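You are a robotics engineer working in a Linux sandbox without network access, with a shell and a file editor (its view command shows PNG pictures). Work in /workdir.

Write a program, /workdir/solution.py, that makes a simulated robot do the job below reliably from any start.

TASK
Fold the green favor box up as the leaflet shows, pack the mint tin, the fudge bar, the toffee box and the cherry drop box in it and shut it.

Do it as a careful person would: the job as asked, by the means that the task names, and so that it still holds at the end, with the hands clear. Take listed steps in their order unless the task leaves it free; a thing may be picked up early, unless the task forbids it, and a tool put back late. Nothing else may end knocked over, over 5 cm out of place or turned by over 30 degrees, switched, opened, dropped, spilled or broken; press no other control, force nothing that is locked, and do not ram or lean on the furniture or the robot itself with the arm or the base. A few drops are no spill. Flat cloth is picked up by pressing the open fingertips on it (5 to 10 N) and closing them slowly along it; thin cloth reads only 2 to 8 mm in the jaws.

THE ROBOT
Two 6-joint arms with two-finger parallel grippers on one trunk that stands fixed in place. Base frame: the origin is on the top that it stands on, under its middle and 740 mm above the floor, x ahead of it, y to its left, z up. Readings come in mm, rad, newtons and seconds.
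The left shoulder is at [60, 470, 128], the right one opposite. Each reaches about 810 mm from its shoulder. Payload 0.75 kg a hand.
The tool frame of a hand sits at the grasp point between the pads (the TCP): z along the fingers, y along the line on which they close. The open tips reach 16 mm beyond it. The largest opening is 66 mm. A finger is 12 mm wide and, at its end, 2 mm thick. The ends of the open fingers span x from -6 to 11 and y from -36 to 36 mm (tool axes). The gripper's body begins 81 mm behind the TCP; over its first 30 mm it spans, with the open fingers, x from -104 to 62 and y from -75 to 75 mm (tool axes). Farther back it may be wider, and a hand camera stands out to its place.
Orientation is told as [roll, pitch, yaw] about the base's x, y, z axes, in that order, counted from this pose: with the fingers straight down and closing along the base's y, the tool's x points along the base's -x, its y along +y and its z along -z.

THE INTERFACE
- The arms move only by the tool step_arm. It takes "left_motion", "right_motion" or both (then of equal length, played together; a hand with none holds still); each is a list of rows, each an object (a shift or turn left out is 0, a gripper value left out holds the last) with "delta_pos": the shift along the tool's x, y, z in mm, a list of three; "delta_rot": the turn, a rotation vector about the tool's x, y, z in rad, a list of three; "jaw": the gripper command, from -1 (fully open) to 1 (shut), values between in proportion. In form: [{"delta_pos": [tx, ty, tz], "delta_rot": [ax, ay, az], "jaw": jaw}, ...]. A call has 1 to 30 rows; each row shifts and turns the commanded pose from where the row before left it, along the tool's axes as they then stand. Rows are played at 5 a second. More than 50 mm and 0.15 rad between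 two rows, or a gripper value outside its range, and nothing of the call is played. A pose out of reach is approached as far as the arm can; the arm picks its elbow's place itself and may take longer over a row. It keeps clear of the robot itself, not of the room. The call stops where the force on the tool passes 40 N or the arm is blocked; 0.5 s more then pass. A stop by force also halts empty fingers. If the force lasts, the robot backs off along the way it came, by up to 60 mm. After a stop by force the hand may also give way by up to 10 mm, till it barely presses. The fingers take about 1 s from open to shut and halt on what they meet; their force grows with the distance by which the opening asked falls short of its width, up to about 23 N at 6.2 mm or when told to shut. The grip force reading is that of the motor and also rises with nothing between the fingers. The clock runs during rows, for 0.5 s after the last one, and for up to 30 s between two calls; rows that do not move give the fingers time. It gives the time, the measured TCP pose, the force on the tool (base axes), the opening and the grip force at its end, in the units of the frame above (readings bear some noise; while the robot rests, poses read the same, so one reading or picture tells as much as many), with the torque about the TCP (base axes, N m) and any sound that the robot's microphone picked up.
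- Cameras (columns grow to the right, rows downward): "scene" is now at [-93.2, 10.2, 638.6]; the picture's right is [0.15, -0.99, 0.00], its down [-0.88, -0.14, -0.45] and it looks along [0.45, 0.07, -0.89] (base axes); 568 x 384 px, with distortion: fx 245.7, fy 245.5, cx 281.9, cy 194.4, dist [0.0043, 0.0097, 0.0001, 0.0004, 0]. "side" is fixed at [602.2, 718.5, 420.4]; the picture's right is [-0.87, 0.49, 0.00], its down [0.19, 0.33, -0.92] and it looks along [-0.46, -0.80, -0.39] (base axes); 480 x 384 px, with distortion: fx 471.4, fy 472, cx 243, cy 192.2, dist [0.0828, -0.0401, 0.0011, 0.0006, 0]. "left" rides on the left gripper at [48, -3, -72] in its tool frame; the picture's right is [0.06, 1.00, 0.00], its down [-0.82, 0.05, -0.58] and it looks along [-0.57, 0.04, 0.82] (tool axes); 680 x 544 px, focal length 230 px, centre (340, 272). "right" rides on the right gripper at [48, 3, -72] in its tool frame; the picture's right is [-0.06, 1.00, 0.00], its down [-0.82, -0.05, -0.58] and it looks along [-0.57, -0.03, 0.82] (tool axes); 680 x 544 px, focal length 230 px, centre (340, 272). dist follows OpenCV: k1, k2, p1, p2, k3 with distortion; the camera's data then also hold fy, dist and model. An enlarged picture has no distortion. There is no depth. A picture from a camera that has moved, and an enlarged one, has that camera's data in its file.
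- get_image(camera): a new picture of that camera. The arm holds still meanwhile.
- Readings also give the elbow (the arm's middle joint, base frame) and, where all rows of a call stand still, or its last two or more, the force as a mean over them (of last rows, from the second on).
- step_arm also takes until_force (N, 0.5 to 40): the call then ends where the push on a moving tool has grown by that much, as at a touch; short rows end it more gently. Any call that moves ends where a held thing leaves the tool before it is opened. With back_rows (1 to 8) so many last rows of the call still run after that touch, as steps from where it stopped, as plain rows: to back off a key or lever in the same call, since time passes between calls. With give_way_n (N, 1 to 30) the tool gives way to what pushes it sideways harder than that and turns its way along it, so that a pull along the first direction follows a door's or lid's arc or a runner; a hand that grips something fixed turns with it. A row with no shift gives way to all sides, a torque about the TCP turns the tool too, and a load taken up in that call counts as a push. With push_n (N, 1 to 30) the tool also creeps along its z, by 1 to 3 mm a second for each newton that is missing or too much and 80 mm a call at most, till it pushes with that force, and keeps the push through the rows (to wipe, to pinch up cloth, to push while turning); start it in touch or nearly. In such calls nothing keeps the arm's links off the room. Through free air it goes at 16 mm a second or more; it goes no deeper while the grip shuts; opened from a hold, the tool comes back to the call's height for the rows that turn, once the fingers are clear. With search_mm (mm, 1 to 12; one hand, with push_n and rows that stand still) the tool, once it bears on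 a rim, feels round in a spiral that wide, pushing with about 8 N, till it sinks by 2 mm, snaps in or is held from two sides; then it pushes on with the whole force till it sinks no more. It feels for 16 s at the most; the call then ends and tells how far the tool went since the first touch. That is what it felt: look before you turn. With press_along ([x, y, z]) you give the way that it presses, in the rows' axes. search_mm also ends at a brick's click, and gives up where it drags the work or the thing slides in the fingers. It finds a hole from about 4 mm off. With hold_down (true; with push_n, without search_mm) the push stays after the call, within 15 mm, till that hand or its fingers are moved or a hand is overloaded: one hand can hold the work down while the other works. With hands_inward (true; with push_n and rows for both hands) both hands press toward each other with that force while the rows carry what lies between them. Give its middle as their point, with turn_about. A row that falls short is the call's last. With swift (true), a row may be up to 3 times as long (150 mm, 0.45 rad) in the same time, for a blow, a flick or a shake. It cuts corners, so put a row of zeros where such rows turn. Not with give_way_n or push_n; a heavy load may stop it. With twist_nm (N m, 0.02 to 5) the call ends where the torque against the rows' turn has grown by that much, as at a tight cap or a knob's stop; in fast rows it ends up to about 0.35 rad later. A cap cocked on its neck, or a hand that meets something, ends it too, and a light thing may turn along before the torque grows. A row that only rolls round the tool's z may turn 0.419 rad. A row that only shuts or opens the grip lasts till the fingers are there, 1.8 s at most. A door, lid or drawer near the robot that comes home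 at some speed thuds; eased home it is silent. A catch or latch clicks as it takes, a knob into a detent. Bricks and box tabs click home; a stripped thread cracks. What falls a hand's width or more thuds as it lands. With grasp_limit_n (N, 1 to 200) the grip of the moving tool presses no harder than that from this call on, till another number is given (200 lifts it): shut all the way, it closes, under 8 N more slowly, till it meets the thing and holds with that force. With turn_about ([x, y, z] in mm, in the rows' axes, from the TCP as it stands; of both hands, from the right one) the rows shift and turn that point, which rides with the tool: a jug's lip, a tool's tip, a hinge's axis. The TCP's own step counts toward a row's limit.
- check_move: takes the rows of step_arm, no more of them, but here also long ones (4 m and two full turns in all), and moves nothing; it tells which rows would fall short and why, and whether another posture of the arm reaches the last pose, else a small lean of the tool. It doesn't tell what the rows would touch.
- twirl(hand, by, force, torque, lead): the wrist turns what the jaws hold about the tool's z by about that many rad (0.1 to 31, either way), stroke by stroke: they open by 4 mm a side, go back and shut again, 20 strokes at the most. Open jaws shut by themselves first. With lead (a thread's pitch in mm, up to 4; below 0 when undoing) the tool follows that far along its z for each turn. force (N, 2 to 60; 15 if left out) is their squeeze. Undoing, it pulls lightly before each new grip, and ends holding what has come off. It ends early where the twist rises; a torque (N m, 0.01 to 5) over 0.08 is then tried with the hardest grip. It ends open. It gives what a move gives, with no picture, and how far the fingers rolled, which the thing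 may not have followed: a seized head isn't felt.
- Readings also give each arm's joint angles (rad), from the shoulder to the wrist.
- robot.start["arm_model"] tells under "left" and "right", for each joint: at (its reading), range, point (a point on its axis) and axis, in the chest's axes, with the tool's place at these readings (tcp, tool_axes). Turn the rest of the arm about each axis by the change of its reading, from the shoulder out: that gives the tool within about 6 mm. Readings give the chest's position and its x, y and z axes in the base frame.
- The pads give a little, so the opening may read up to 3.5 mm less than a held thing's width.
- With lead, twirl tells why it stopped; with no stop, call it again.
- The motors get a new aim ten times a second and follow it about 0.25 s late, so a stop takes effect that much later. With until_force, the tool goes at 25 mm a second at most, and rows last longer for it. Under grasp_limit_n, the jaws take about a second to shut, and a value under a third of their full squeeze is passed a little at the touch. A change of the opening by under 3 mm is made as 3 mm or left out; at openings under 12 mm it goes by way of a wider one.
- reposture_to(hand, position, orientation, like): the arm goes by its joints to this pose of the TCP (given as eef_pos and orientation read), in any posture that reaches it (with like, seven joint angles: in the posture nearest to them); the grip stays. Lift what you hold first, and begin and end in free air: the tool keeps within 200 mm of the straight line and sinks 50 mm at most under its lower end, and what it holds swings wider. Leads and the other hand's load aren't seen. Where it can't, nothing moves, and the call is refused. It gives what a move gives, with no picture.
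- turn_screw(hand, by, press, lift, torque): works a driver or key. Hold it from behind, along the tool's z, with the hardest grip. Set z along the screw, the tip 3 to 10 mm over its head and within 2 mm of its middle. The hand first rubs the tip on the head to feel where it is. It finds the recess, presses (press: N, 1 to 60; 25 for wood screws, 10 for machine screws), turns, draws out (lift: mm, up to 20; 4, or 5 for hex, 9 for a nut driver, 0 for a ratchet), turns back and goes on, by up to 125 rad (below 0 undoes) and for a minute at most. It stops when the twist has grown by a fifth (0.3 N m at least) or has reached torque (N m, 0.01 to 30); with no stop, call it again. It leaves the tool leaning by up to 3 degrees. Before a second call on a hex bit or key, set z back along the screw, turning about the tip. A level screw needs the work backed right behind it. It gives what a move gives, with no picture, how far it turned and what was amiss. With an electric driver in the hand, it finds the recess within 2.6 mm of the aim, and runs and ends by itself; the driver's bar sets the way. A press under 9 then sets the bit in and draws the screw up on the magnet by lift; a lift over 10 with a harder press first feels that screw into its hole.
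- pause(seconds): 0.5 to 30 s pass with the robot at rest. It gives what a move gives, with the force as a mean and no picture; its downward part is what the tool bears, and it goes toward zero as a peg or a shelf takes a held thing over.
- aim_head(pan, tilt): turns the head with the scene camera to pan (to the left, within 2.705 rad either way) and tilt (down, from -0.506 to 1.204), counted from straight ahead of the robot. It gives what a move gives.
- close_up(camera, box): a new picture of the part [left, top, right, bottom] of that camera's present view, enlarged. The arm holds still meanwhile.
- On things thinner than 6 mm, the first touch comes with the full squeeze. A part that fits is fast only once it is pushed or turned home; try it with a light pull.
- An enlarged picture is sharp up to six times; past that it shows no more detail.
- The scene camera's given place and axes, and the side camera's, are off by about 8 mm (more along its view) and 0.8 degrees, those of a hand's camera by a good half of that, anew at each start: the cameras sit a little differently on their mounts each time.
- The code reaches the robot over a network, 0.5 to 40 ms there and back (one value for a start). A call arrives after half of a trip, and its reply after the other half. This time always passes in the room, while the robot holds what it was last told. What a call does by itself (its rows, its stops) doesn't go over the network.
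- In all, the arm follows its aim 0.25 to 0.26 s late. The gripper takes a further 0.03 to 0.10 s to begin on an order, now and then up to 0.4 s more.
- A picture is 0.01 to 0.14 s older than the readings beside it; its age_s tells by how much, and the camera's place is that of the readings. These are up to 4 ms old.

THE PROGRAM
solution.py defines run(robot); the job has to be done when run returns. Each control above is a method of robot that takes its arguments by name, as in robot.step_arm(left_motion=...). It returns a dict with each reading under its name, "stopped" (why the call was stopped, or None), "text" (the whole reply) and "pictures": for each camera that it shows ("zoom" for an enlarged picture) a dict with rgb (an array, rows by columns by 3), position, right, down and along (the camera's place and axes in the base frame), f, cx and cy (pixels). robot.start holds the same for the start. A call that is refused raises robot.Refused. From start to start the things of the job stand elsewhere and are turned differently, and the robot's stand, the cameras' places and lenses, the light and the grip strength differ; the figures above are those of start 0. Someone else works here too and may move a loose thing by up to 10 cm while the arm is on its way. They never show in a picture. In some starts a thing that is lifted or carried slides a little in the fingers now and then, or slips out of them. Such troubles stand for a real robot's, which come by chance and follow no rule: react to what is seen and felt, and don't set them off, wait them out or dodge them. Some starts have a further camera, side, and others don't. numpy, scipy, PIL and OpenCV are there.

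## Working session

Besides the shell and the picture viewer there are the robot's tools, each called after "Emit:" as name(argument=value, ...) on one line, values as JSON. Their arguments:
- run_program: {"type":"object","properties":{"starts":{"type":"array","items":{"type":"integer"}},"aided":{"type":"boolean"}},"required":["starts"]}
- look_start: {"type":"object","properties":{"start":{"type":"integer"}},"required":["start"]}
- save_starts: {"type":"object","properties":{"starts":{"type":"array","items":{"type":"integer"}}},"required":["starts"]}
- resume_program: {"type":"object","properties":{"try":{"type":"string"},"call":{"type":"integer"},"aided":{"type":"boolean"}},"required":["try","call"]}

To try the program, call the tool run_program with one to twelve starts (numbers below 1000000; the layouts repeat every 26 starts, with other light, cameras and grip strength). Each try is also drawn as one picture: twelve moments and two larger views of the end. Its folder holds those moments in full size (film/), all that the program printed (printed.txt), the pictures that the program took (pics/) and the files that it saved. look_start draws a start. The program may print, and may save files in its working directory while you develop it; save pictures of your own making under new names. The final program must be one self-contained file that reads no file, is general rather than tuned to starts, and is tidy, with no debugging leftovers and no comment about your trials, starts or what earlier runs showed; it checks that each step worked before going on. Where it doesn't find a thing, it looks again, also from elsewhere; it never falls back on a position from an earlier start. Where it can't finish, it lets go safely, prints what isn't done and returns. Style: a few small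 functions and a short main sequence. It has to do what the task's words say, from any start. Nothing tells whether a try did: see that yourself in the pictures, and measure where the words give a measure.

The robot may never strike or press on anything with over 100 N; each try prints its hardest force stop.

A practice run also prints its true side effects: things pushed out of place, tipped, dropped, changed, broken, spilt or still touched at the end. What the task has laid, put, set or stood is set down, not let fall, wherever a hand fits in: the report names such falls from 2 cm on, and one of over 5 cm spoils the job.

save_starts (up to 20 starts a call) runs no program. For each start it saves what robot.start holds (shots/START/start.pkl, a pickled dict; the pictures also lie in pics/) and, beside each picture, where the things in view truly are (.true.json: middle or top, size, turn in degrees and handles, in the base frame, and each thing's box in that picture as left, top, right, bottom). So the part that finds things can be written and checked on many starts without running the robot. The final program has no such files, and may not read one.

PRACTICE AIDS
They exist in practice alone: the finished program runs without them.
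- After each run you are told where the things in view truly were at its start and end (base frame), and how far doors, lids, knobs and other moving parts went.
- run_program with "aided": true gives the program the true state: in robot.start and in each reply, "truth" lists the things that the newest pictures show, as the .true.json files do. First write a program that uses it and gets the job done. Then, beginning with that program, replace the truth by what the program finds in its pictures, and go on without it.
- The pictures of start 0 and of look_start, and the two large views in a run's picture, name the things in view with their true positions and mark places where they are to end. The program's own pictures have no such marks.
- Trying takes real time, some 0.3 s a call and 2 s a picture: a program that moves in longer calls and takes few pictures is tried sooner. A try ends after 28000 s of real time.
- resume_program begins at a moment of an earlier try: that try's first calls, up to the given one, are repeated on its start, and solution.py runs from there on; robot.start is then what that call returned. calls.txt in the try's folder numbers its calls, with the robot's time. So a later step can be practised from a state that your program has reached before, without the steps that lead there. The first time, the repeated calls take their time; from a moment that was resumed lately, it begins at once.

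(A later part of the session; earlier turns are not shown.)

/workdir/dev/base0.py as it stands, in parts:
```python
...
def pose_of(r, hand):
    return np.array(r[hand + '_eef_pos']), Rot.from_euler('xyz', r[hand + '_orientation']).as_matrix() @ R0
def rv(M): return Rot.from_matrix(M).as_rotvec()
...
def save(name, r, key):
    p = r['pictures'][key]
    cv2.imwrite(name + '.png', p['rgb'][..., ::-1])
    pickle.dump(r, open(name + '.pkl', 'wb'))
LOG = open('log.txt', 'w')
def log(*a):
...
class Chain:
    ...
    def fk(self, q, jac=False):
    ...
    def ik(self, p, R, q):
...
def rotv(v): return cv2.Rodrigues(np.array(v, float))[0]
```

```bash
cd /workdir; cat > dev/flat.py <<'EOF'
import numpy as np, cv2, pickle
from scipy.spatial.transform import Rotation as Rot
from scipy.ndimage import map_coordinates, gaussian_filter
HALF = [(107.5,11),(107.5,90.2),(106,90.2),(104,114),(89.5,139),(61.5,139),(57.5,134.5),None,(55.7,139),(55.7,146),(51.5,146),(48.7,202.5),None,(17,202.5),(-17,202.5),None,
        (-48.7,202.5),(-51.5,146),(-55.7,146),(-55.7,139),None,(-57.5,134.5),(-61.5,139),(-89.5,139),(-104,114),(-106,90.2),None,
        (-110,86),(-114.5,96),(-121,103.5),(-129,110),(-140,117.3),(-153.5,124.6),(-189,124.6),(-204.5,82),(-211.5,82),None,(-212,76.7),(-236,76.7),None,(-257.5,54),(-257.5,0),None,
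        (17.3,84),(17.3,88.6),(39.7,88.6),(39.7,84),(17.3,84),None,(-39.7,84),(-39.7,88.6),(-17.3,88.6),(-17.3,84),(-39.7,84)]
def samples(step=3.0):
    P=[];N=[];S=[]
    for k,(a,b) in enumerate(zip(HALF,HALF[1:])):
        if a is None or b is None: continue
        a=np.array(a,float);b=np.array(b,float);L=np.linalg.norm(b-a)
        if L<6: continue
        t=(b-a)/L; n=np.array([t[1],-t[0]])
        for s in np.linspace(2,L-2,max(2,int(L/step))):
            for m in (1,-1):
                P.append([*( (a+t*s)*[1,m]),3]); N.append([*(n*[1,m]),0]); S.append(k)
    return np.array(P),np.array(N),np.array(S)
PTS,NRM,SEG=samples()
def green(rgb):
    f=rgb.astype(np.float32); return f[...,1]-f[...,0]
def campose(p): return np.array(p['position'],float), Rot.from_matrix(np.c_[p['right'],p['down'],p['along']]).as_matrix()
def fit(pic,c,C,X,N,ranges=(30,20,12,8,5,3,3,3),dbg=None):
    g0=green(pic['rgb']); f,cx,cy=pic['f'],pic['cx']-.5,pic['cy']-.5
    lum=pic['rgb'].astype(np.float32).max(2)
    def pr(X,c,C):
        d=(X-c)@C; z=np.maximum(d[:,2:],1e-3); return d[:,:2]/z*f+[cx,cy],d
    for rng in ranges:
        g=gaussian_filter(g0,max(0.7,rng/10))
        uv,d=pr(X,c,C); n=pr(X+N*.5,c,C)[0]-uv; t=pr(X+np.cross(N,[0,0,.5]),c,C)[0]-uv
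        t/=np.linalg.norm(t,axis=1)[:,None]+1e-9; n-=t*(n*t).sum(1)[:,None]; n/=np.linalg.norm(n,axis=1)[:,None]+1e-9
        s=np.arange(-rng-3,rng+3.01,.5); Q=uv[:,None]+n[:,None]*s[None,:,None]
        prof=map_coordinates(g,[Q[...,1],Q[...,0]],order=1,cval=np.nan)
        lp=map_coordinates(lum,[Q[...,1],Q[...,0]],order=1,cval=0)
        gr=np.nan_to_num(prof[:,:-2]-prof[:,2:]); k=gr[:,5:-5].argmax(1)+5; i=np.arange(len(k))
        a,b,e=gr[i,k-1],gr[i,k],gr[i,k+1]
        off=s[k+1]+.5*np.clip(.5*(a-e)/np.minimum(a-2*b+e,-1e-6),-1,1)
        ok=(d[:,2]>20)&(b>6/max(1,rng/7))&(lp[i,np.minimum(k+7,len(s)-1)]>100)&(prof[i,k-4]>12)
        if ok.sum()<30: return None
        dz=d[:,2]; Jp=np.zeros((len(X),2,3)); Jp[:,0,0]=Jp[:,1,1]=f/dz; Jp[:,:,2]=-f*d[:,:2]/dz[:,None]**2
        a=np.einsum('ni,nij->nj',n,Jp)
        J=np.c_[-a,-np.cross(d,a)/200][ok]; r=off[ok]; x=np.zeros(6); w=np.ones(len(r))
        for it in range(8):
            H=(J.T*w)@J+np.eye(6)*(0.02*rng**2 if rng>6 else 1e-3)
            x=np.linalg.solve(H,(J.T*w)@r); w=1/(1+((r-J@x)/max(.4,rng/5))**2)**2
        c=c+C@x[:3]; C=C@cv2.Rodrigues(x[3:]/200)[0]
    res=np.full(len(X),np.nan); res[ok]=(r-J@x)/np.abs((a@C.T*N).sum(1))[ok]
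    if dbg:
        im=pic['rgb'][...,::-1].copy()
        for (u,v),o in zip(pr(X,c,C)[0],ok):
            if 0<u<680 and 0<v<544: im[int(v+.5),int(u+.5)]=(0,0,255) if o else (255,0,0)
        cv2.imwrite(dbg,im)
    return c,C,w.sum(),np.median(np.abs(r-J@x)),np.sqrt(np.diag(np.linalg.inv(H))),res
def true_box(truth):
    M={'left front ear':(79.1,-113.4),'right front ear':(79.1,113.4),'left outer wall':(0,-120.1),'right outer wall':(0,120.1),'left wall top':(0,-149.8),'right wall top':(0,149.8),'left inner wall':(0,-179.1),'right inner wall':(0,179.1),'left back ear':(-79.1,-113.4),'right back ear':(-79.1,113.4),'':(0,0)}
    A=[];B=[]
    for t in truth:
        n=t['name'][len('green favor box '):]
        if t['name'].startswith('green') and n in M: A.append(complex(*M[n]));B.append(complex(*t['centre'][:2]))
    A=np.array(A);B=np.array(B); r=((B-B.mean())*np.conj(A-A.mean())).sum(); r/=abs(r); o=B.mean()-r*A.mean()
    return np.array([o.real,o.imag,0]),cv2.Rodrigues(np.array([0,0,np.angle(r)]))[0]
EOF
cat > dev/cal1.py <<'EOF'
import sys; sys.path.insert(0,'dev')
from flat import *
exec(open('dev/base0.py').read().replace("open('log.txt', 'w')","sys.stdout"))
out={}; RES=[]
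for run in ('008_start0','008_start24'):
    start,data=pickle.load(open(f'runs/{run}/data.pkl','rb'))
    o,B=true_box(start['truth']); X=PTS@B.T+o; N=NRM@B.T
    for h in ('left','right'):
        ch=Chain(start,h); L=[]
        for k,d in enumerate(data):
            pic=d[h]['pictures'][h]; c0,C0=campose(pic)
            best=None
            for rr in ((30,20,12,8,5,3,3,3),(45,30,20,20,12,8,5,3,3,3)):
                f=fit(pic,c0,C0,X,N,rr)
                if f and (best is None or f[2]>best[2]): best=f
            if best is None: print('fail'); continue
            c,C,n,med,sd,res=best
            p,R=pose_of(d['r'],h); q=ch.ik(p,R,np.array(d['r'][h+'_joint angles'])[[0,1,3,4,5,6]]); qc=ch.ik(*d['cmd'][h],q); qp=ch.ik(*d['prev'][h],q)
            Rt=C@C0.T@R; pt=c+C@C0.T@(p-c0)
            if run.endswith('t0') and k<12: print(h,k,'n',int(n),'%.2f'%med,'dTCP',pt-p,'drot(tool)',np.degrees(rv(R.T@Rt)),'q',np.degrees(q).round(0),'q-qc',(q-qc)*1000)
            L.append(dict(q=q,qc=qc,qp=qp,p=p,R=R,c0=c0,C0=C0,c=c,C=C,n=n,med=med,sd=sd,F=d['r'][h+'_force'],T=d['r'][h+'_torque']))
            if n>100 and med<.4: RES.append(res)
        out[run,h]=(ch.__dict__,L)
pickle.dump(out,open('tmp/cal1.pkl','wb'))
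RES=np.array(RES)
print([(HALF[k],round(float(np.nanmedian(RES[:,SEG==k])),2)) for k in np.unique(SEG)])
EOF
time python3 dev/cal1.py 2>&1 | cut -c1-900
```

```text
left 0 n 231 0.20 dTCP [-6.5 -0.2 -4.6] drot(tool) [3.8 0.9 0.9] q [  31.   10.  105.   42.   75. -119.] q-qc [  3.4 -14.8  11.5  -6.9  -9.2   3.8]
left 1 n 189 0.22 dTCP [ -2.7   5.9 -10.1] drot(tool) [ 3.3 -2.   2. ] q [  54.  -11.  120.   24.   55. -152.] q-qc [-3.3 17.4 -6.7 -3.5  3.5  3.9]
left 2 n 209 0.24 dTCP [-0.8 -0.6 -7.8] drot(tool) [2.6 1.8 2.4] q [ 50. -10. 117.  17.  50. -87.] q-qc [  6.4 -14.2   9.3 -13.1   3.1   4.6]
left 3 n 151 0.12 dTCP [11.5  0.6  2.8] drot(tool) [-2.2 -1.2  3. ] q [ 81. -19. 133. -53.  35.  79.] q-qc [ -2.6 -10.7   3.9 -14.9  -1.9  10.4]
left 4 n 160 0.15 dTCP [10.5  4.4 -4.1] drot(tool) [-3.9 -0.6  1.9] q [ 65. -13. 116.  -5.  69.  37.] q-qc [  9.  -14.7  10.8 -14.9  -4.2   9.7]
left 5 n 182 0.30 dTCP [ 1.7 -0.3 -7. ] drot(tool) [-0.8  3.5  1.3] q [ 45.   6.  95.  20.  71. -39.] q-qc [  5.5 -16.4  16.7 -10.2 -12.2   4.9]
left 6 n 182 0.14 dTCP [10.2  0.4 -5. ] drot(tool) [-2.1  0.8  3. ] q [ 70. -24. 144. -18.  27.  40.] q-qc [ -0.8  13.1  -8.5 -15.4  12.3  13.5]
left 7 n 215 0.20 dTCP [-3.4  4.6 -7. ] drot(tool) [ 3.7 -0.7  1.7] q [  42.   14.   97.   15.   67. -137.] q-qc [ -0.9 -10.9   5.8  -5.2  -0.1   0.9]
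left 8 n 218 0.20 dTCP [ 1.8 -0.3 -6.7] drot(tool) [-0.6  3.1  2. ] q [ 39. -12. 121.  23.  59. -39.] q-qc [-3.1 18.2 -6.7 -1.9  4.5 -6.4]
left 9 n 206 0.17 dTCP [-0.6 -1.6 -8.3] drot(tool) [2.7 0.4 2.8] q [  40.  -12.  122.   12.   39. -103.] q-qc [ 3.9 11.7 -6.6 -4.9  5.3  2.8]
left 10 n 129 0.15 dTCP [ 7.4  4.  -8. ] drot(tool) [-2.7 -1.5  3.4] q [ 53. -16. 137.  -1.  31.  69.] q-qc [-1.6 13.9 -6.  -8.5  6.1  3.4]
left 11 n 215 0.23 dTCP [ 4.8  2.  -6.5] drot(tool) [1.1 2.2 2.7] q [ 70. -11. 130. -14.  41. -59.] q-qc [ -3.  -12.4  11.1  -4.6  -1.2  12. ]
right 0 n 203 0.24 dTCP [2.4 5.4 2.5] drot(tool) [ 2.4  1.6 -6. ] q [ 56.  -8. 124.   2.  58. -39.] q-qc [  1.9   6.   -1.1 -10.1  -0.3  10.8]
right 1 n 198 0.24 dTCP [-0.1  0.  -3.9] drot(tool) [ 2.9  0.1 -6.3] q [ 45.  -3. 116.  37.  56.  -1.] q-qc [  1.7 -19.8   6.8  -0.5   2.  -11.1]
right 2 n 213 0.16 dTCP [4.5 3.1 0.7] drot(tool) [ 3.1 -0.4 -5.4] q [ 57. -15. 121.   9.  67.   4.] q-qc [ -1.    6.   -1.6  -3.8 -12.7   1.3]
right 3 n 201 0.18 dTCP [-7.2  2.3 -1.8] drot(tool) [-2.1  1.6 -6.4] q [  48.  -10.  129.   56.   44. -133.] q-qc [  3.5 -21.5  15.1   4.9 -13.3  -6. ]
right 4 n 228 0.18 dTCP [-4.4  6.8  2.3] drot(tool) [-0.1  0.9 -7.1] q [ 39. -19. 136.  28.  25. -94.] q-qc [ -8.6   3.7   0.7  55.5   4.5 -59.6]
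right 5 n 116 0.12 dTCP [0.7 8.9 5. ] drot(tool) [ 4.  -1.1 -5.9] q [ 58.   2. 110.  -9.  55.  16.] q-qc [ -0.8 -18.3   9.3  -8.   -0.8   1.6]
right 6 n 201 0.17 dTCP [-2.1  4.5  3.7] drot(tool) [ 0.   2.3 -6.6] q [ 42. -11. 119.  16.  45. -91.] q-qc [ 1.4  7.9  0.3  5.2 -6.9 -1.3]
right 7 n 153 0.14 dTCP [-3.6  5.5  2.1] drot(tool) [ 0.8  1.  -7.2] q [ 48.  -6. 126.  31.  28. -56.] q-qc [ -4.8 -18.6  -1.5  10.3  -1.8 -13.6]
right 8 n 183 0.17 dTCP [2.3 6.3 3.1] drot(tool) [ 1.7 -1.3 -6.5] q [ 70.  -7. 125.  -4.  45.  26.] q-qc [  1.   -3.2  10.7 -14.9 -11.6  12.5]
right 9 n 203 0.18 dTCP [-2.4  5.   1.5] drot(tool) [-0.5  2.6 -6.3] q [  49.    2.  118.    8.   50. -105.] q-qc [  4.7 -18.2  11.    2.7  -9.4  11.8]
right 10 n 168 0.20 dTCP [3.6 4.  1.3] drot(tool) [ 2.8  1.4 -5.6] q [ 45.  11. 100.   7.  67. -28.] q-qc [  2.9 -19.4  12.8   1.4  -9.4  -7. ]
right 11 n 114 0.12 dTCP [-0.9  2.1  1.2] drot(tool) [ 0.8 -3.2 -6.3] q [ 49. -11. 124.   6.  46.  70.] q-qc [-1.5  7.5 -2.3  4.  -2.5 -7.2]
[((107.5, 11), -0.06), ((106, 90.2), -0.36), ((104, 114), 0.14), ((89.5, 139), 0.18), ((61.5, 139), -0.21), ((55.7, 139), -0.08), ((51.5, 146), 0.03), ((17, 202.5), 1.06), ((-48.7, 202.5), -0.13), ((-55.7, 146), -0.29), ((-57.5, 134.5), 0.11), ((-61.5, 139), 0.15), ((-89.5, 139), -0.46), ((-104, 114), -1.12), ((-110, 86), -0.43), ((-114.5, 96), -0.31), ((-121, 103.5), -0.08), ((-129, 110), 0.11), ((-140, 117.3), 0.13), ((-153.5, 124.6), 0.39), ((-189, 124.6), 0.1), ((-204.5, 82), -0.47), ((-212, 76.7), 0.03), ((-257.5, 54), -0.01), ((17.3, 88.6), -0.15), ((39.7, 84), -0.43), ((-39.7, 88.6), -0.19), ((-17.3, 84), -0.36)]
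real	0m13.193s
user	0m12.971s
sys	0m0.310s
```

```bash
cd /workdir; cat > dev/cal2.py <<'EOF'
import sys; sys.path.insert(0,'dev')
exec(open('dev/base0.py').read().replace("open('log.txt', 'w')","sys.stdout"))
out=pickle.load(open('tmp/cal1.pkl','rb'))
def frames(ch,q):
    R=np.eye(3); t=np.zeros(3); ax=[];pt=[]
    for a,p,d in zip(ch.axis,ch.point,q-ch.at):
        ax.append(R@a); pt.append(R@p+t); S=cv2.Rodrigues(a*d)[0]; t=t+R@(p-S@p); R=R@S
    return np.array(ax),np.array(pt),R@ch.tcp+t,R@ch.R
def grav(ch,q):
    ax,pt,p,R=frames(ch,q)
    coms=[(1,pt[1]+(pt[2]-pt[1])*.7,.79),(2,pt[2]+(pt[4]-pt[2])*.35,.32),(3,pt[2]+(pt[4]-pt[2])*.83,.41),(4,pt[4]+(p-pt[4])*.22,.115),(5,p+R@[-12,0,-105],.72)]
    tau=np.zeros(6)
    for j,c,m in coms:
        for i in range(j+1): tau[i]+=ax[i]@np.cross(c-pt[i],[0,0,-9.81*m])/1000
    return tau
def sk(v): return np.array([[0,-v[2],v[1]],[v[2],0,-v[0]],[-v[1],v[0],0]])
for key,(cd,L) in out.items():
    ch=Chain.__new__(Chain); ch.__dict__=cd
    L=[d for d in L if d['n']>90 and d['med']<.45]
    print(key,len(L))
    for model in ('o','om','omg','omgs','omgm','omgsm','omgb'):
        A=[];Y=[]
        for d in L:
            p,R,J=ch.fk(d['q'],True); J=J.copy(); J[3:]*=100
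            D=d['C']@d['C0'].T; y=np.r_[d['c']+D@(d['p']-d['c0'])-d['p'],100*rv(D)]
            cols=[J*np.pi/180]; tau=grav(ch,d['q'])
            if 'm' in model[:2]: cols.append(np.block([[R,-sk(d['p']-d['c0'])@R*np.pi/180],[np.zeros((3,3)),100*R*np.pi/180]]))
            if 'g' in model: cols.append(J*tau*np.pi/180)
            if 's' in model: cols.append(J*np.tanh(tau/.02)*np.pi/180)
            if 'm' in model[2:]: cols.append(J*np.sign(d['qc']-d['qp'])*np.pi/180)
            if 'b' in model: cols.append(np.block([[np.eye(3),-sk(d['p']-ch.point[1])*np.pi/180],[np.zeros((3,3)),100*np.eye(3)*np.pi/180]]))
            A.append(np.hstack(cols)); Y.append(y)
        A=np.vstack(A);Y=np.hstack(Y); x=np.linalg.solve(A.T@A+.01*np.eye(A.shape[1]),A.T@Y); r=(Y-A@x).reshape(-1,6)
        np.set_printoptions(precision=2)
        print('  ',model,'rms',np.sqrt((r**2).mean(0)), x.reshape(-1,6).round(2).tolist() if model in('omg','omgsm') else '')
EOF
python3 dev/cal2.py
```

```text
('008_start0', 'left') 24
   o rms [3.53 2.56 1.91 0.99 1.26 0.47] 
   om rms [0.81 1.35 1.05 0.54 0.61 0.3 ] 
   omg rms [0.74 1.32 0.64 0.6  0.54 0.25] [[0.17, 1.46, -0.63, -2.87, 2.17, -0.52], [-3.71, 1.01, 4.4, 0.05, -0.45, -0.08], [0.0, -0.13, -0.04, -1.07, 0.29, -0.41]]
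   omgs rms [0.73 1.32 0.64 0.6  0.56 0.26] 
   omgm rms [0.65 1.2  0.63 0.54 0.51 0.27] 
   omgsm rms [0.65 1.18 0.63 0.51 0.53 0.27] [[0.2, 0.84, -0.18, -2.99, 2.01, -0.5], [-3.75, 0.91, 3.54, 0.08, -0.51, -0.16], [0.0, -0.15, -0.1, -1.44, -0.35, 0.13], [0.0, 0.84, -0.18, 0.07, 0.16, 0.04], [-0.14, 0.02, 0.03, -0.01, 0.02, -0.01]]
   omgb rms [0.43 0.59 0.6  0.24 0.34 0.23] 
('008_start0', 'right') 24
   o rms [2.08 1.65 1.66 1.19 0.56 0.53] 
   om rms [0.94 0.88 0.82 0.8  0.81 0.61] 
   omg rms [0.94 0.88 0.68 0.77 0.84 0.56] [[1.85, 0.75, -0.02, -3.37, -0.45, -4.93], [-2.89, 0.85, -1.93, 0.18, 0.1, 2.5], [0.0, -0.1, -0.12, 0.49, 0.16, 0.62]]
   omgs rms [0.93 0.85 0.66 0.76 0.85 0.56] 
   omgm rms [0.91 0.84 0.62 0.77 0.83 0.6 ] 
   omgsm rms [0.88 0.81 0.64 0.78 0.84 0.59] [[1.86, 0.39, 0.01, -3.4, -0.44, -5.08], [-3.0, 1.0, -1.71, 0.17, 0.09, 2.68], [0.0, -0.11, -0.13, 0.33, -0.62, -0.56], [0.0, 0.39, 0.01, 0.05, 0.2, 0.05], [0.06, 0.02, -0.01, 0.02, -0.06, 0.01]]
   omgb rms [0.65 0.75 0.49 0.49 0.41 0.28] 
('008_start24', 'left') 24
   o rms [1.68 1.89 1.69 0.4  0.71 0.24] 
   om rms [0.82 1.07 1.39 0.39 0.45 0.26] 
   omg rms [0.69 1.08 1.06 0.51 0.44 0.28] [[0.31, -1.15, 1.83, 1.83, -1.09, 2.63], [-1.01, 3.69, -2.46, -0.09, -0.32, 1.63], [0.0, 0.07, -0.42, 0.63, -0.53, -1.74]]
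   omgs rms [0.67 1.07 1.05 0.53 0.46 0.28] 
   omgm rms [0.67 1.04 1.03 0.5  0.44 0.3 ] 
   omgsm rms [0.66 1.04 1.02 0.5  0.46 0.3 ] [[0.29, -0.62, 0.89, 1.87, -1.04, 1.91], [-1.13, 3.15, -2.06, -0.1, -0.35, 0.95], [0.0, 0.08, -0.41, 0.59, -0.29, -0.73], [0.0, -0.62, 0.89, 0.07, -0.01, -0.09], [0.07, -0.01, -0.01, 0.03, 0.03, 0.0]]
   omgb rms [0.4  0.44 0.85 0.31 0.34 0.23] 
('008_start24', 'right') 24
   o rms [1.51 1.51 1.26 0.81 0.63 0.37] 
   om rms [0.69 1.12 0.87 0.55 0.52 0.41] 
   omg rms [0.63 1.1  0.62 0.58 0.48 0.41] [[-0.95, 1.06, 0.12, 0.34, 2.54, 5.14], [0.68, -0.78, 3.39, -0.12, -0.27, -2.7], [0.0, -0.12, -0.27, -0.01, -0.01, -2.27]]
   omgs rms [0.61 1.09 0.62 0.6  0.48 0.41] 
   omgm rms [0.63 1.08 0.62 0.58 0.47 0.41] 
   omgsm rms [0.61 1.07 0.62 0.6  0.47 0.4 ] [[-0.95, 0.51, 0.07, 0.33, 2.52, 5.2], [0.67, -0.78, 3.39, -0.12, -0.29, -2.74], [0.0, -0.11, -0.28, -0.3, 0.03, -3.13], [0.0, 0.51, 0.07, 0.1, 0.02, 0.06], [-0.02, -0.02, -0.01, -0.04, 0.01, -0.09]]
   omgb rms [0.52 0.59 0.6  0.43 0.3  0.27] 
```

```bash
cd /workdir; cat > dev/tip1.py <<'EOF'
import sys; sys.path.insert(0,'dev')
from flat import *
exec(open('dev/base0.py').read().replace("open('log.txt', 'w')","sys.stdout"))
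M={('008_start0','left'):[-3.71, 1.01, 4.4, 0.05, -0.45, -0.08],('008_start0','right'):[-2.89, 0.85, -1.93, 0.18, 0.1, 0],('008_start24','left'):[-1.01, 3.69, -2.46, -0.09, -0.32, 0],('008_start24','right'):[0.68, -0.78, 3.39, -0.12, -0.27, 0]}
rows=[]
for (run,h),m in M.items():
    start,data=pickle.load(open(f'runs/{run}/data.pkl','rb'))
    ims=np.array([d[h]['pictures'][h]['rgb'] for d in data]); im=np.percentile(ims,80,axis=0).astype(np.uint8)
    d=data[0]; p,R=pose_of(d[h],h); c,C=campose(d[h]['pictures'][h]); c=R.T@(c-p); C=R.T@C
    print(h,c.round(2),C.round(4).tolist(),d[h]['pictures'][h]['f'])
    c=c+m[:3]; C=rotv(np.radians(m[3:]))@C
    big=cv2.resize((255*(im[195:285,210:470,::-1]/255.)**.6).astype(np.uint8),None,fx=4,fy=4,interpolation=cv2.INTER_CUBIC)
    for s in (1,-1):
        for X in [(8.5,33*s,16),(-3.5,33*s,16),(17.5,46*s,-14),(-12.5,34*s,-14),(17.5,34*s,-14)]:
            e=(np.array(X)-c)@C; uv=(e[:2]/e[2]*d[h]['pictures'][h]['f']+[340-210,272-195])*4
            cv2.circle(big,tuple(uv.astype(int)),3,(0,0,255),-1)
    rows.append(big)
cv2.imwrite('tmp/v.png',np.vstack(rows[:3]))
EOF
python3 dev/tip1.py
```

```text
Traceback (most recent call last):
  File "/workdir/dev/tip1.py", line 9, in <module>
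    d=data[0]; p,R=pose_of(d[h],h); c,C=campose(d[h]['pictures'][h]); c=R.T@(c-p); C=R.T@C
                   ~~~~~~~^^^^^^^^
  File "<string>", line 6, in pose_of
KeyError: 'left_eef_pos'
```

View /workdir/tmp/v.png

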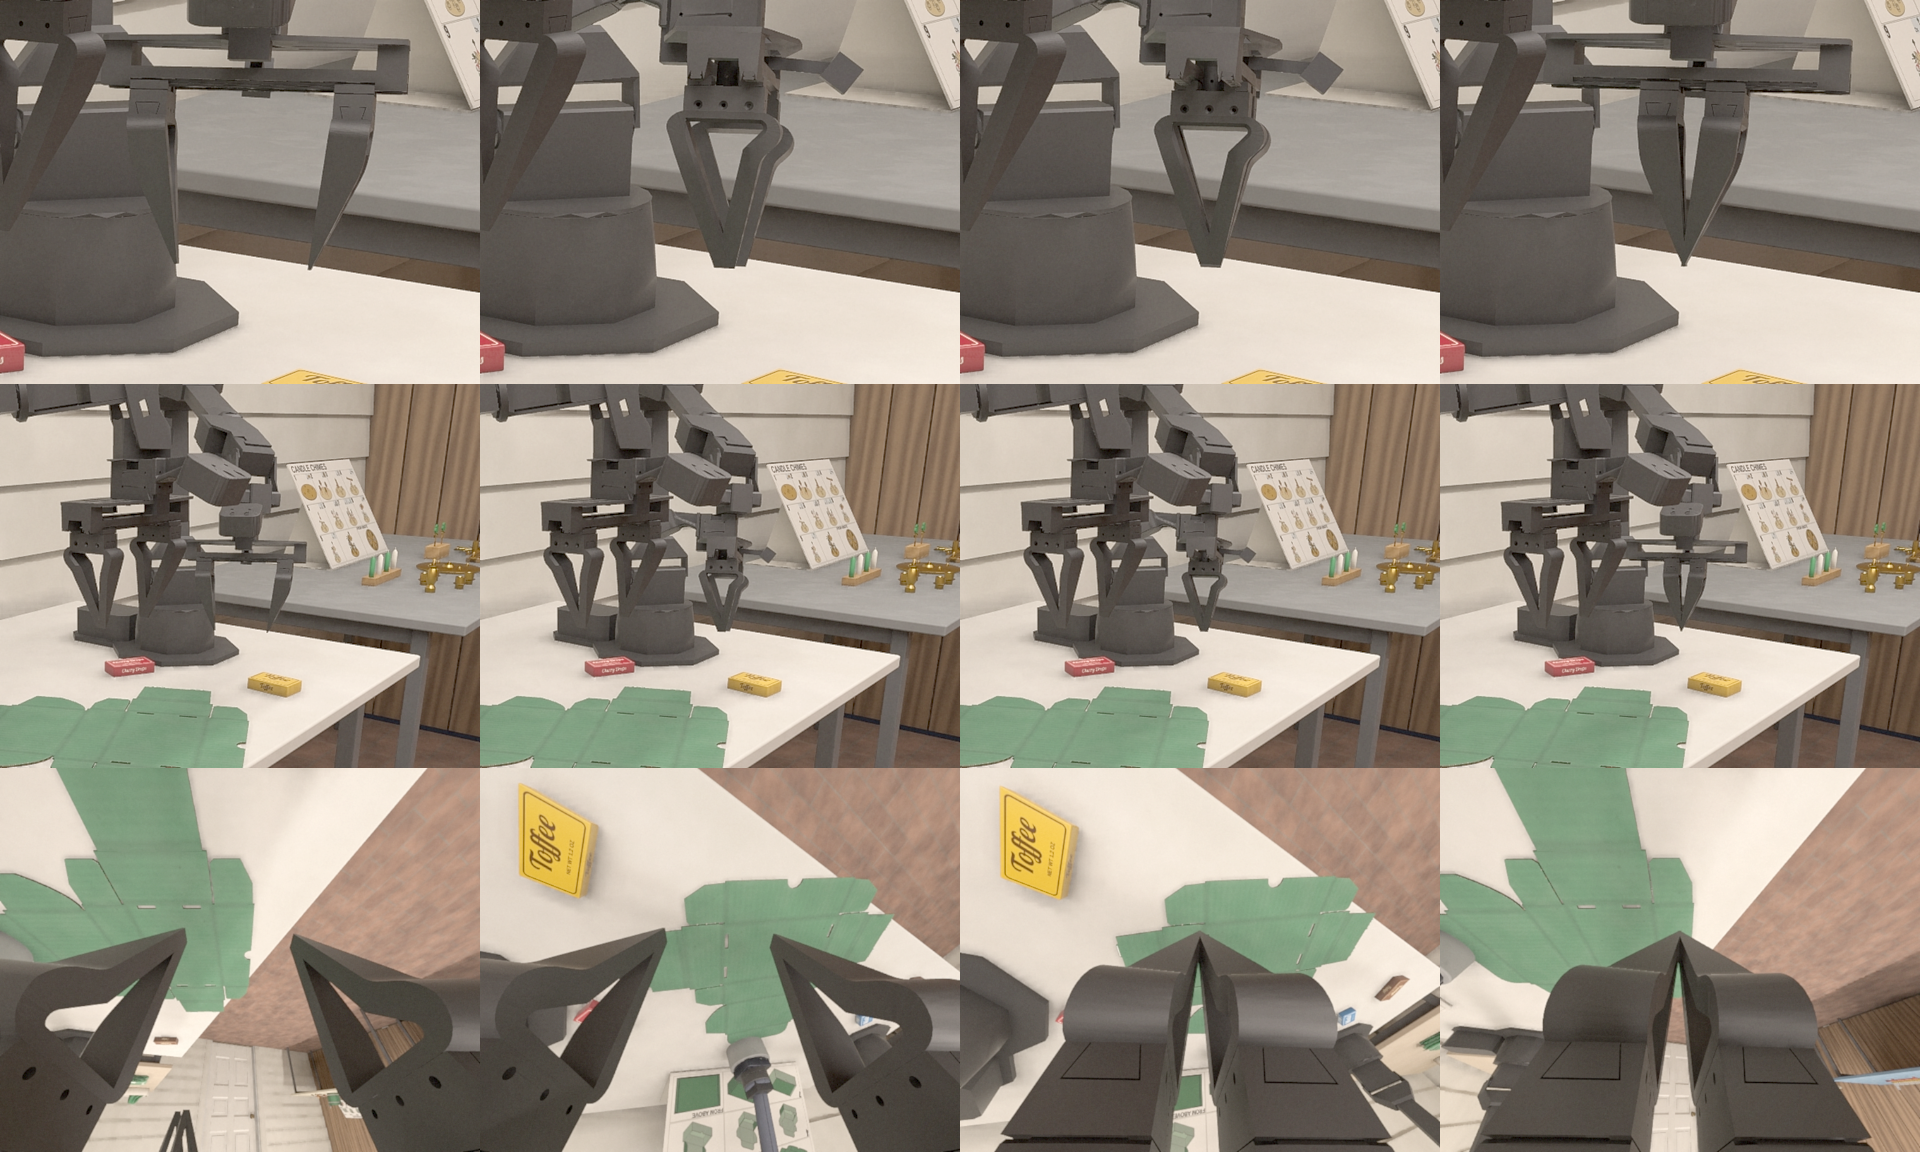

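```bash
cd /workdir; rm -f tmp/v.png; sed -i "s/p,R=pose_of(d\[h\],h)/p,R=pose_of(d['r'],h)/" dev/tip1.py; python3 dev/tip1.py
```

```text
left [ 47.7  -2.3 -71.2] [[0.0598, -0.8167, -0.574], [0.9982, 0.0479, 0.0359], [-0.0018, -0.5751, 0.8181]] 230.1
right [ 47.    2.5 -71.5] [[-0.0597, -0.8164, -0.5744], [0.9982, -0.0482, -0.0352], [0.001, -0.5755, 0.8178]] 230.1
left [ 48.7  -1.4 -70.7] [[0.0562, -0.8165, -0.5746], [0.9984, 0.0464, 0.0317], [0.0008, -0.5755, 0.8178]] 230.1
right [ 46.4   3.3 -71.7] [[-0.0615, -0.8166, -0.5739], [0.9981, -0.0499, -0.0359], [0.0007, -0.575, 0.8182]] 230.1
```

View /workdir/tmp/v.png

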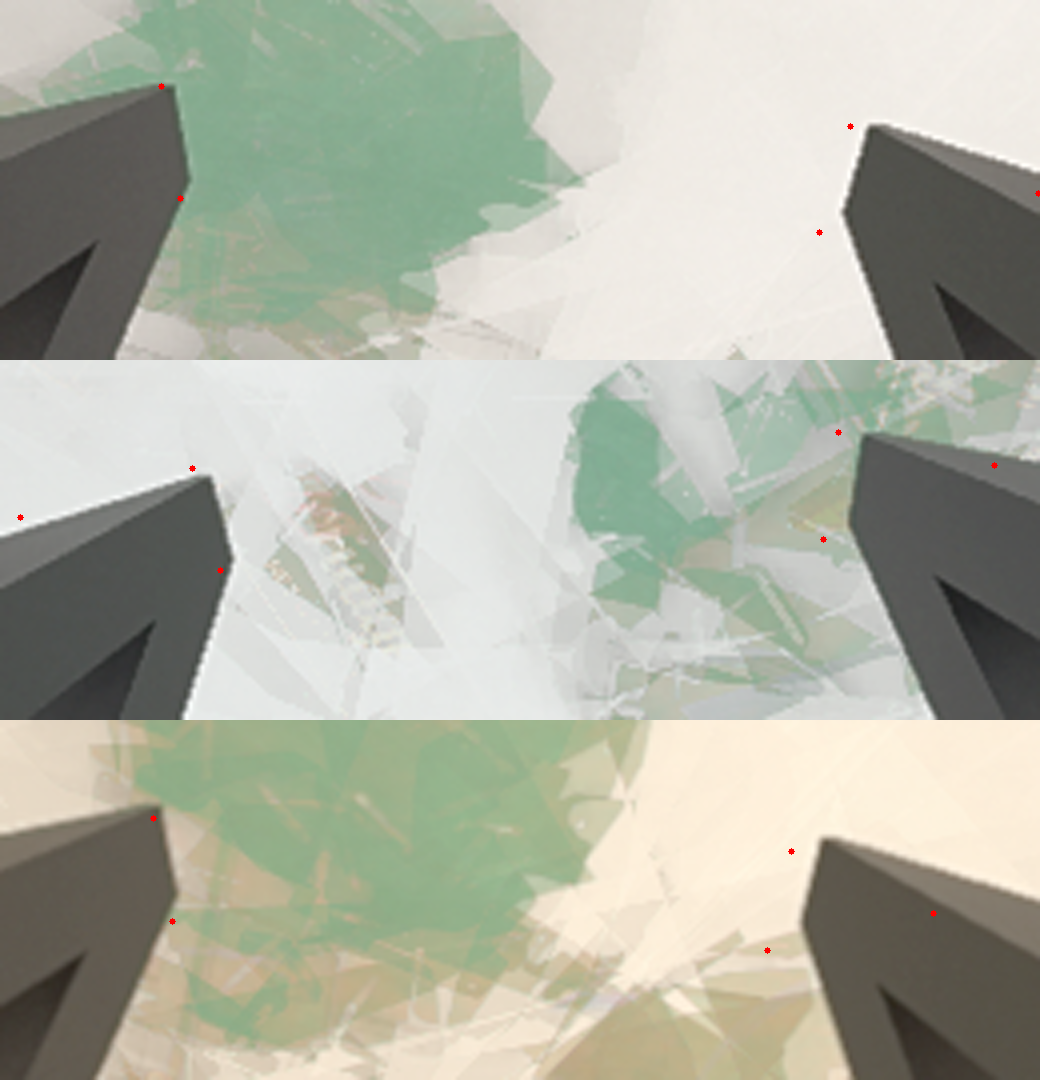

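```bash
cd /workdir; cat > dev/tip2.py <<'EOF'
import sys; sys.path.insert(0,'dev')
from flat import *
from scipy.optimize import least_squares
exec(open('dev/base0.py').read().replace("open('log.txt', 'w')","sys.stdout"))
np.set_printoptions(precision=2)
def corners(rgb):
    g=gaussian_filter(rgb.astype(np.float32)[...,0],.6); out=[]
    for s,x0 in ((-1,255),(1,425)):
        sub=g[190:290,x0-45:x0+45]; dark=np.percentile(sub,15); th=(dark+np.percentile(sub,80))/2
        m=(sub<th).astype(np.uint8); m=cv2.morphologyEx(m,cv2.MORPH_OPEN,np.ones((2,2)))
        n,lab,st,_=cv2.connectedComponentsWithStats(m); m=lab==1+st[1:,4].argmax()
        ys,xs=np.nonzero(m); k=(ys+s*xs*.6).argmin(); p1=np.array([xs[k]+x0-45,ys[k]+190.])
        P=[p1+[s*35,12],p1,p1+[-s*4.5,22],p1+[s*10,55]]
        for it in range(3):
            L=[]
            for a,b in zip(P,P[1:]):
                t=(b-a)/np.linalg.norm(b-a); n=np.array([t[1],-t[0]])*-s
                uv=a+np.linspace(.2,.8,15)[:,None]*(b-a); r=np.arange(-5,5.1,.25); Q=uv[:,None]+n*r[None,:,None]
                pr=map_coordinates(g,[Q[...,1],Q[...,0]],order=3); gr=np.maximum(np.diff(pr,axis=1),0)**3
                e=uv+n*((gr*(r[1:]-.125)).sum(1)/(gr.sum(1)+1e-9))[:,None]
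                vx,vy,x,y=cv2.fitLine(e.astype(np.float32),cv2.DIST_HUBER,.3,.01,.01).ravel(); L.append(np.array([vy,-vx,vx*y-vy*x]))
            X=[np.cross(L[0],L[1]),np.cross(L[1],L[2])]; X=[x[:2]/x[2] for x in X]
            d0=np.array([-L[0][1],L[0][0]]); d0*=np.sign(d0[0])*s; d2=np.array([-L[2][1],L[2][0]]); d2*=np.sign(d2[1])
            P=[X[0]+35*d0,X[0],X[1],X[1]+35*d2]
        out.append(P)
    return np.array(out)+.5
D=[]
for s in range(26):
    d=pickle.load(open(f'shots/{s}/start.pkl','rb'))
    for h in ('left','right'):
        p,R=pose_of(d,h); pic=d['pictures'][h]; c,C=campose(pic)
        D.append((R.T@(c-p),R.T@C,pic['f'],corners(pic['rgb']),d[h+'_finger_gap'],h))
print('f',set(d[2] for d in D),'gap',set(d[4] for d in D))
print('given mount mean/std',np.mean([d[0]*[1,1 if d[5]=='left' else -1,1] for d in D],0),np.std([d[0]*[1,1 if d[5]=='left' else -1,1] for d in D],0))
def model(a):
    x1,x2,z,e,y0,y3=a
    return np.array([[x1+4.5,33+y0,z-15],[x1,33+e,z],[x2,33,z],[x2-4.5,33+y3,z-15]])
def res(v):
    M=model(v[:6]); out=[]
    for d,m in zip(D,v[6:].reshape(-1,6)):
        c=d[0]+m[:3]; C=rotv(np.radians(m[3:]))@d[1]
        for k,s in enumerate((-1,1)):
            e=(M*[1,s,1]-c)@C; uv=e[:,:2]/e[:,2:]*d[2]+[340,272]; O=d[3][k]
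            out+=list((uv[1:3]-O[1:3]).ravel()/.3)
            for i,j in((0,1),(3,2)):
                t=O[i]-O[j]; t/=np.linalg.norm(t); w=uv[i]-O[j]; out.append((t[0]*w[1]-t[1]*w[0])/.5)
        out+=list(m/[3,3,3,.3,.3,.3])
    return np.array(out)
r=least_squares(res,np.r_[8,-2,16,0,6,.5,np.zeros(6*len(D))],loss='soft_l1',max_nfev=12)
print(model(r.x[:6])); m=r.x[6:].reshape(-1,6); print('mount err mean',m.mean(0),'std',m.std(0)); print('res',np.median(np.abs(r.fun.reshape(len(D),-1)),0))
print('start0',m[0],m[1],'start24',m[48],m[49])
t=np.array([(d[0]+e[:3])*[1,1 if d[5]=='left' else -1,1] for d,e in zip(D,m)]); print('true mount',t.mean(0),t.std(0))
out=pickle.load(open('tmp/cal1.pkl','rb'))
for key,(cd,L) in out.items():
    ch=Chain.__new__(Chain); ch.__dict__=cd; E=[];T=[];S=[]
    for d in L:
        p,R,J=ch.fk(d['q'],True)
        if np.abs(d['q']-d['qc']).max()>.04: continue
        E.append(d['q']-d['qc']); T.append(J[:3].T@d['F']/1000+J[3:].T@d['T']); S.append(np.sign(d['qc']-ch.ik(*[a*.9+b*.1 for a,b in zip(ch.fk(d['qc']),ch.fk(d['qp']))][:1],rotv(.1*rv(ch.fk(d['qp'])[1]@ch.fk(d['qc'])[1].T))@ch.fk(d['qc'])[1],d['qc'])))
    E,T,S=map(np.array,(E,T,S))
    print(key,'K',np.array([np.polyfit(E[:,j],T[:,j],1)[0] for j in range(6)]).round(0),'corr',np.array([np.corrcoef(E[:,j],T[:,j])[0,1] for j in range(6)]))
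    c=np.array([np.polyfit(S[:,j],E[:,j]*1000,1) for j in range(6)]); print('   fric',-c[:,0],'bias',c[:,1],'resid',(E*1000-S*c[:,0]-c[:,1]).std(0))
EOF
time python3 dev/tip2.py
```

```text
f {230.1} gap {65.9, 66.0, 66.1}
given mount mean/std [ 47.44  -2.81 -71.33] [0.64 0.74 0.77]
[[12.65 34.99  1.32]
 [ 8.15 33.07 16.32]
 [-2.08 33.   16.32]
 [-6.58 34.16  1.32]]
mount err mean [-0.   -0.06 -0.01  0.03 -0.03  0.14] std [1.34 0.88 1.04 0.92 1.01 0.64]
res [7.8  1.17 5.93 2.41 1.61 2.87 7.16 0.61 6.96 2.78 1.3  4.09 0.43 0.19 0.29 1.39 1.6  1.17]
start0 [-1.9   0.26  0.91 -0.06 -0.75 -0.26] [-1.43 -0.94 -0.    0.46 -1.08  0.74] start24 [-1.33  1.3   0.19 -1.21 -0.81 -0.28] [-0.13  0.02  1.69 -0.3   0.57  0.27]
true mount [ 47.44  -2.85 -71.34] [1.31 1.02 1.21]
('008_start0', 'left') K [ 37. -16. 222.  -7. -73.  -0.] corr [ 0.37 -0.59  0.95 -0.23 -0.48 -0.06]
   fric [ 3.54 12.79  8.46  3.13  5.04  1.81] bias [ 1.42  2.19  0.62 -7.81  2.6   3.74] resid [2.01 5.81 2.88 5.23 4.9  5.48]
('008_start0', 'right') K [ 31.  12. 194.  -5. -36.   0.] corr [ 0.29  0.23  0.84 -0.26 -0.22  0.02]
   fric [ 2.32 11.4   6.96  3.87  3.12  2.55] bias [ 3.26 -4.45  4.74 -1.01 -4.85  2.81] resid [ 4.02  6.67  4.4  10.05  5.01 10.44]
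('008_start24', 'left') K [ 44. -14. 212.  -6. -78.   1.] corr [ 0.42 -0.6   0.9  -0.14 -0.47  0.14]
   fric [ 3.48 12.61  8.27  2.63  5.46  5.55] bias [-0.33 -1.98  1.34  0.34  4.61 -2.99] resid [2.8  6.56 3.31 4.2  3.4  4.61]
('008_start24', 'right') K [ 22.  12. 187.  -1. -27.  -0.] corr [ 0.21  0.27  0.87 -0.03 -0.18 -0.01]
   fric [ 1.99 12.91  7.12  4.01  4.17  2.8 ] bias [ 1.9  -0.02  2.27 -1.8  -2.46  2.37] resid [4.14 7.46 5.65 7.42 5.32 8.94]
real	0m11.908s
user	0m13.156s
sys	0m0.100s
```

```bash
cd /workdir; python3 - <<'EOF'
import re
s=open('dev/tip2.py').read()
s=s.replace("r=least_squares(res,np.r_[8,-2,16,0,6,.5,np.zeros(6*len(D))],loss='soft_l1',max_nfev=12)","""sp=np.zeros((18*len(D),6+6*len(D)),int); sp[:,:6]=1
for i in range(len(D)): sp[18*i:18*i+18,6+6*i:12+6*i]=1
r=least_squares(res,np.r_[8,-2,16,0,6,.5,np.zeros(6*len(D))],jac_sparsity=sp,max_nfev=60)
r=least_squares(res,r.x,loss='soft_l1',jac_sparsity=sp,max_nfev=60)
print(np.median([d[3] for d in D[0::2]],0).round(1).tolist(), np.std([d[3] for d in D[0::2]],0).round(1).tolist())""")
s=s.replace("T.append(J[:3].T@d['F']/1000+J[3:].T@d['T'])","T.append(np.c_[J[:3].T@d['F']/1000,J[3:].T@d['T']])")
s=s[:s.index("    print(key,'K'")]+"""    for j in range(6):
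        a=np.linalg.lstsq(np.c_[T[:,j],np.ones(len(E))],E[:,j],rcond=None)[0]; print(j,(1/a[:2]).round(0),round(np.corrcoef(T[:,j]@a[:2],E[:,j])[0,1],2),end=' | ')
    print()
"""
open('dev/tip2.py','w').write(s)
EOF
python3 dev/tip2.py
```

```text
f {230.1} gap {65.9, 66.0, 66.1}
given mount mean/std [ 47.44  -2.81 -71.33] [0.64 0.74 0.77]
[[[226.3000030517578, 230.3000030517578], [260.6000061035156, 222.6999969482422], [263.8999938964844, 244.60000610351562], [250.6999969482422, 277.0]], [[455.0, 241.39999389648438], [421.70001220703125, 231.6999969482422], [415.8999938964844, 251.89999389648438], [426.8999938964844, 285.20001220703125]]] [[[7.0, 6.800000190734863], [6.800000190734863, 5.800000190734863], [6.400000095367432, 5.199999809265137], [7.0, 5.300000190734863]], [[9.699999809265137, 8.199999809265137], [10.0, 6.699999809265137], [9.600000381469727, 15.399999618530273], [10.5, 15.0]]]
[[  7.04  41.57  -1.66]
 [  2.54  32.96  13.34]
 [ -7.69  33.    13.34]
 [-12.19  35.19  -1.66]]
mount err mean [ 0.13 -1.21  0.04 -1.01 -3.86 -0.46] std [ 7.93  5.9  16.53  7.31  1.88  4.78]
res [ 0.38  1.85  0.97  0.55  1.8   2.14  0.59  3.03  1.23  0.44  1.55  2.09  0.81  0.74  1.49  0.31 14.37  0.88]
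start0 [-2.82  0.69  5.78 -0.08 -5.43 -0.08] [-1.64 -2.11  0.01 -0.06 -4.64  0.38] start24 [-1.55  3.43  0.63 -0.2  -4.52  0.2 ] [ 0.18  0.79  5.29 -0.03 -4.26  0.33]
true mount [ 47.57  -1.94 -71.29] [ 7.88  5.78 16.45]
0 [226.  52.] 0.42 | 1 [-59.  45.] 0.74 | 2 [248. 305.] 0.95 | 3 [-115.   22.] 0.46 | 4 [-832.   39.] 0.76 | 5 [  -0. -106.] 0.35 | 
0 [347. 191.] 0.29 | 1 [99. 19.] 0.5 | 2 [281. 491.] 0.84 | 3 [-43.   8.] 0.6 | 4 [9992.   61.] 0.5 | 5 [  0. 209.] 0.06 | 
0 [204.  67.] 0.44 | 1 [-59.  37.] 0.77 | 2 [266. 310.] 0.9 | 3 [-156.   21.] 0.53 | 4 [358691.     32.] 0.86 | 5 [-0. 26.] 0.32 | 
0 [394.  95.] 0.25 | 1 [71. 13.] 0.56 | 2 [305. -78.] 0.89 | 3 [-174.   17.] 0.38 | 4 [741.  27.] 0.84 | 5 [   1. -257.] 0.04 | 
```

```bash
cd /workdir; python3 - <<'EOF'
s=open('dev/tip2.py').read()
s=s[:s.index("out=pickle.load(open('tmp/cal1")]
s=s.replace("def model(a):","""med={h:np.median([d[3] for d in D if d[5]==h],0) for h in ('left','right')}
def good(d):
    e=d[3]-med[d[5]]; return np.abs(e-e.mean(1)[:,None]).max()<4
print('bad',[i for i,d in enumerate(D) if not good(d)]); D=[d for d in D if good(d)]
def model(a):""")
s=s.replace("x1,x2,z,e,y0,y3=a","x1,x2,z,z2,y0,y3=a").replace("[x1,33+e,z],[x2,33,z],[x2-4.5,33+y3,z-15]","[x1,33,z],[x2,33,z2],[x2-4.5,33+y3,z2-15]").replace("np.r_[8,-2,16,0,6,.5,","np.r_[8,-2,16,16,6,.5,")
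s=s.replace("print(np.median([d[3] for d in D[0::2]],0)","#").replace("'start24',m[48],m[49]","'start24',m[-4],m[-3]")
open('dev/tip2.py','w').write(s)
EOF
python3 dev/tip2.py
```

```text
f {230.1} gap {65.9, 66.0, 66.1}
given mount mean/std [ 47.44  -2.81 -71.33] [0.64 0.74 0.77]
bad [3, 10, 19, 20, 26, 35, 39, 47]
[[13.31 35.09  0.29]
 [ 8.81 33.   15.29]
 [-1.34 33.   15.36]
 [-5.84 34.02  0.36]]
mount err mean [ 0.17 -0.12 -0.32 -0.   -0.    0.06] std [3.35 2.65 5.36 0.14 0.38 0.33]
res [0.58 0.77 0.43 0.38 0.96 0.27 0.53 0.59 0.46 0.48 0.73 0.47 0.78 0.62 1.23 0.3  0.69 0.91]
start0 [-3.68  0.86  3.91 -0.   -0.38  0.01] [-2.04 -2.06 -1.39 -0.05 -0.28  0.43] start24 [-1.45  3.52 -0.64 -0.14 -0.4   0.27] [-0.2   0.84  3.6  -0.1   0.24  0.5 ]
true mount [ 47.62  -3.03 -71.61] [3.23 2.54 5.02]
```

```bash
cd /workdir; rm -f tmp/v.png; python3 - <<'EOF'
import pickle,numpy as np,cv2
ims=[]
for n,cx in (('f3',244),('f2',252)):
    p=pickle.load(open(f'runs/007_start5/{n}.pkl','rb'))['pictures']['zoom']
    d=(np.array([300,250,130])-p['position'])@p['along']; s=p['f']/d; print(s)
    k=6/s
    M=np.array([[k,0,330-k*cx],[0,k,720-k*266]])
    im=cv2.warpAffine((255*(p['rgb'][...,::-1]/255.)**.55).astype(np.uint8),M,(660,760),flags=cv2.INTER_CUBIC)
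    for z in range(0,121,10): cv2.line(im,(0,720-6*z),(660,720-6*z),(0,0,255),1); cv2.putText(im,str(z),(0,718-6*z),0,.45,(0,0,255))
    for y in range(-50,51,10): cv2.line(im,(330+6*y,0),(330+6*y,760),(255,0,0),1)
    ims.append(im)
cv2.imwrite('tmp/v.png',np.hstack(ims))
EOF
```

```text
1.9769125792377886
1.9769125792377886
```

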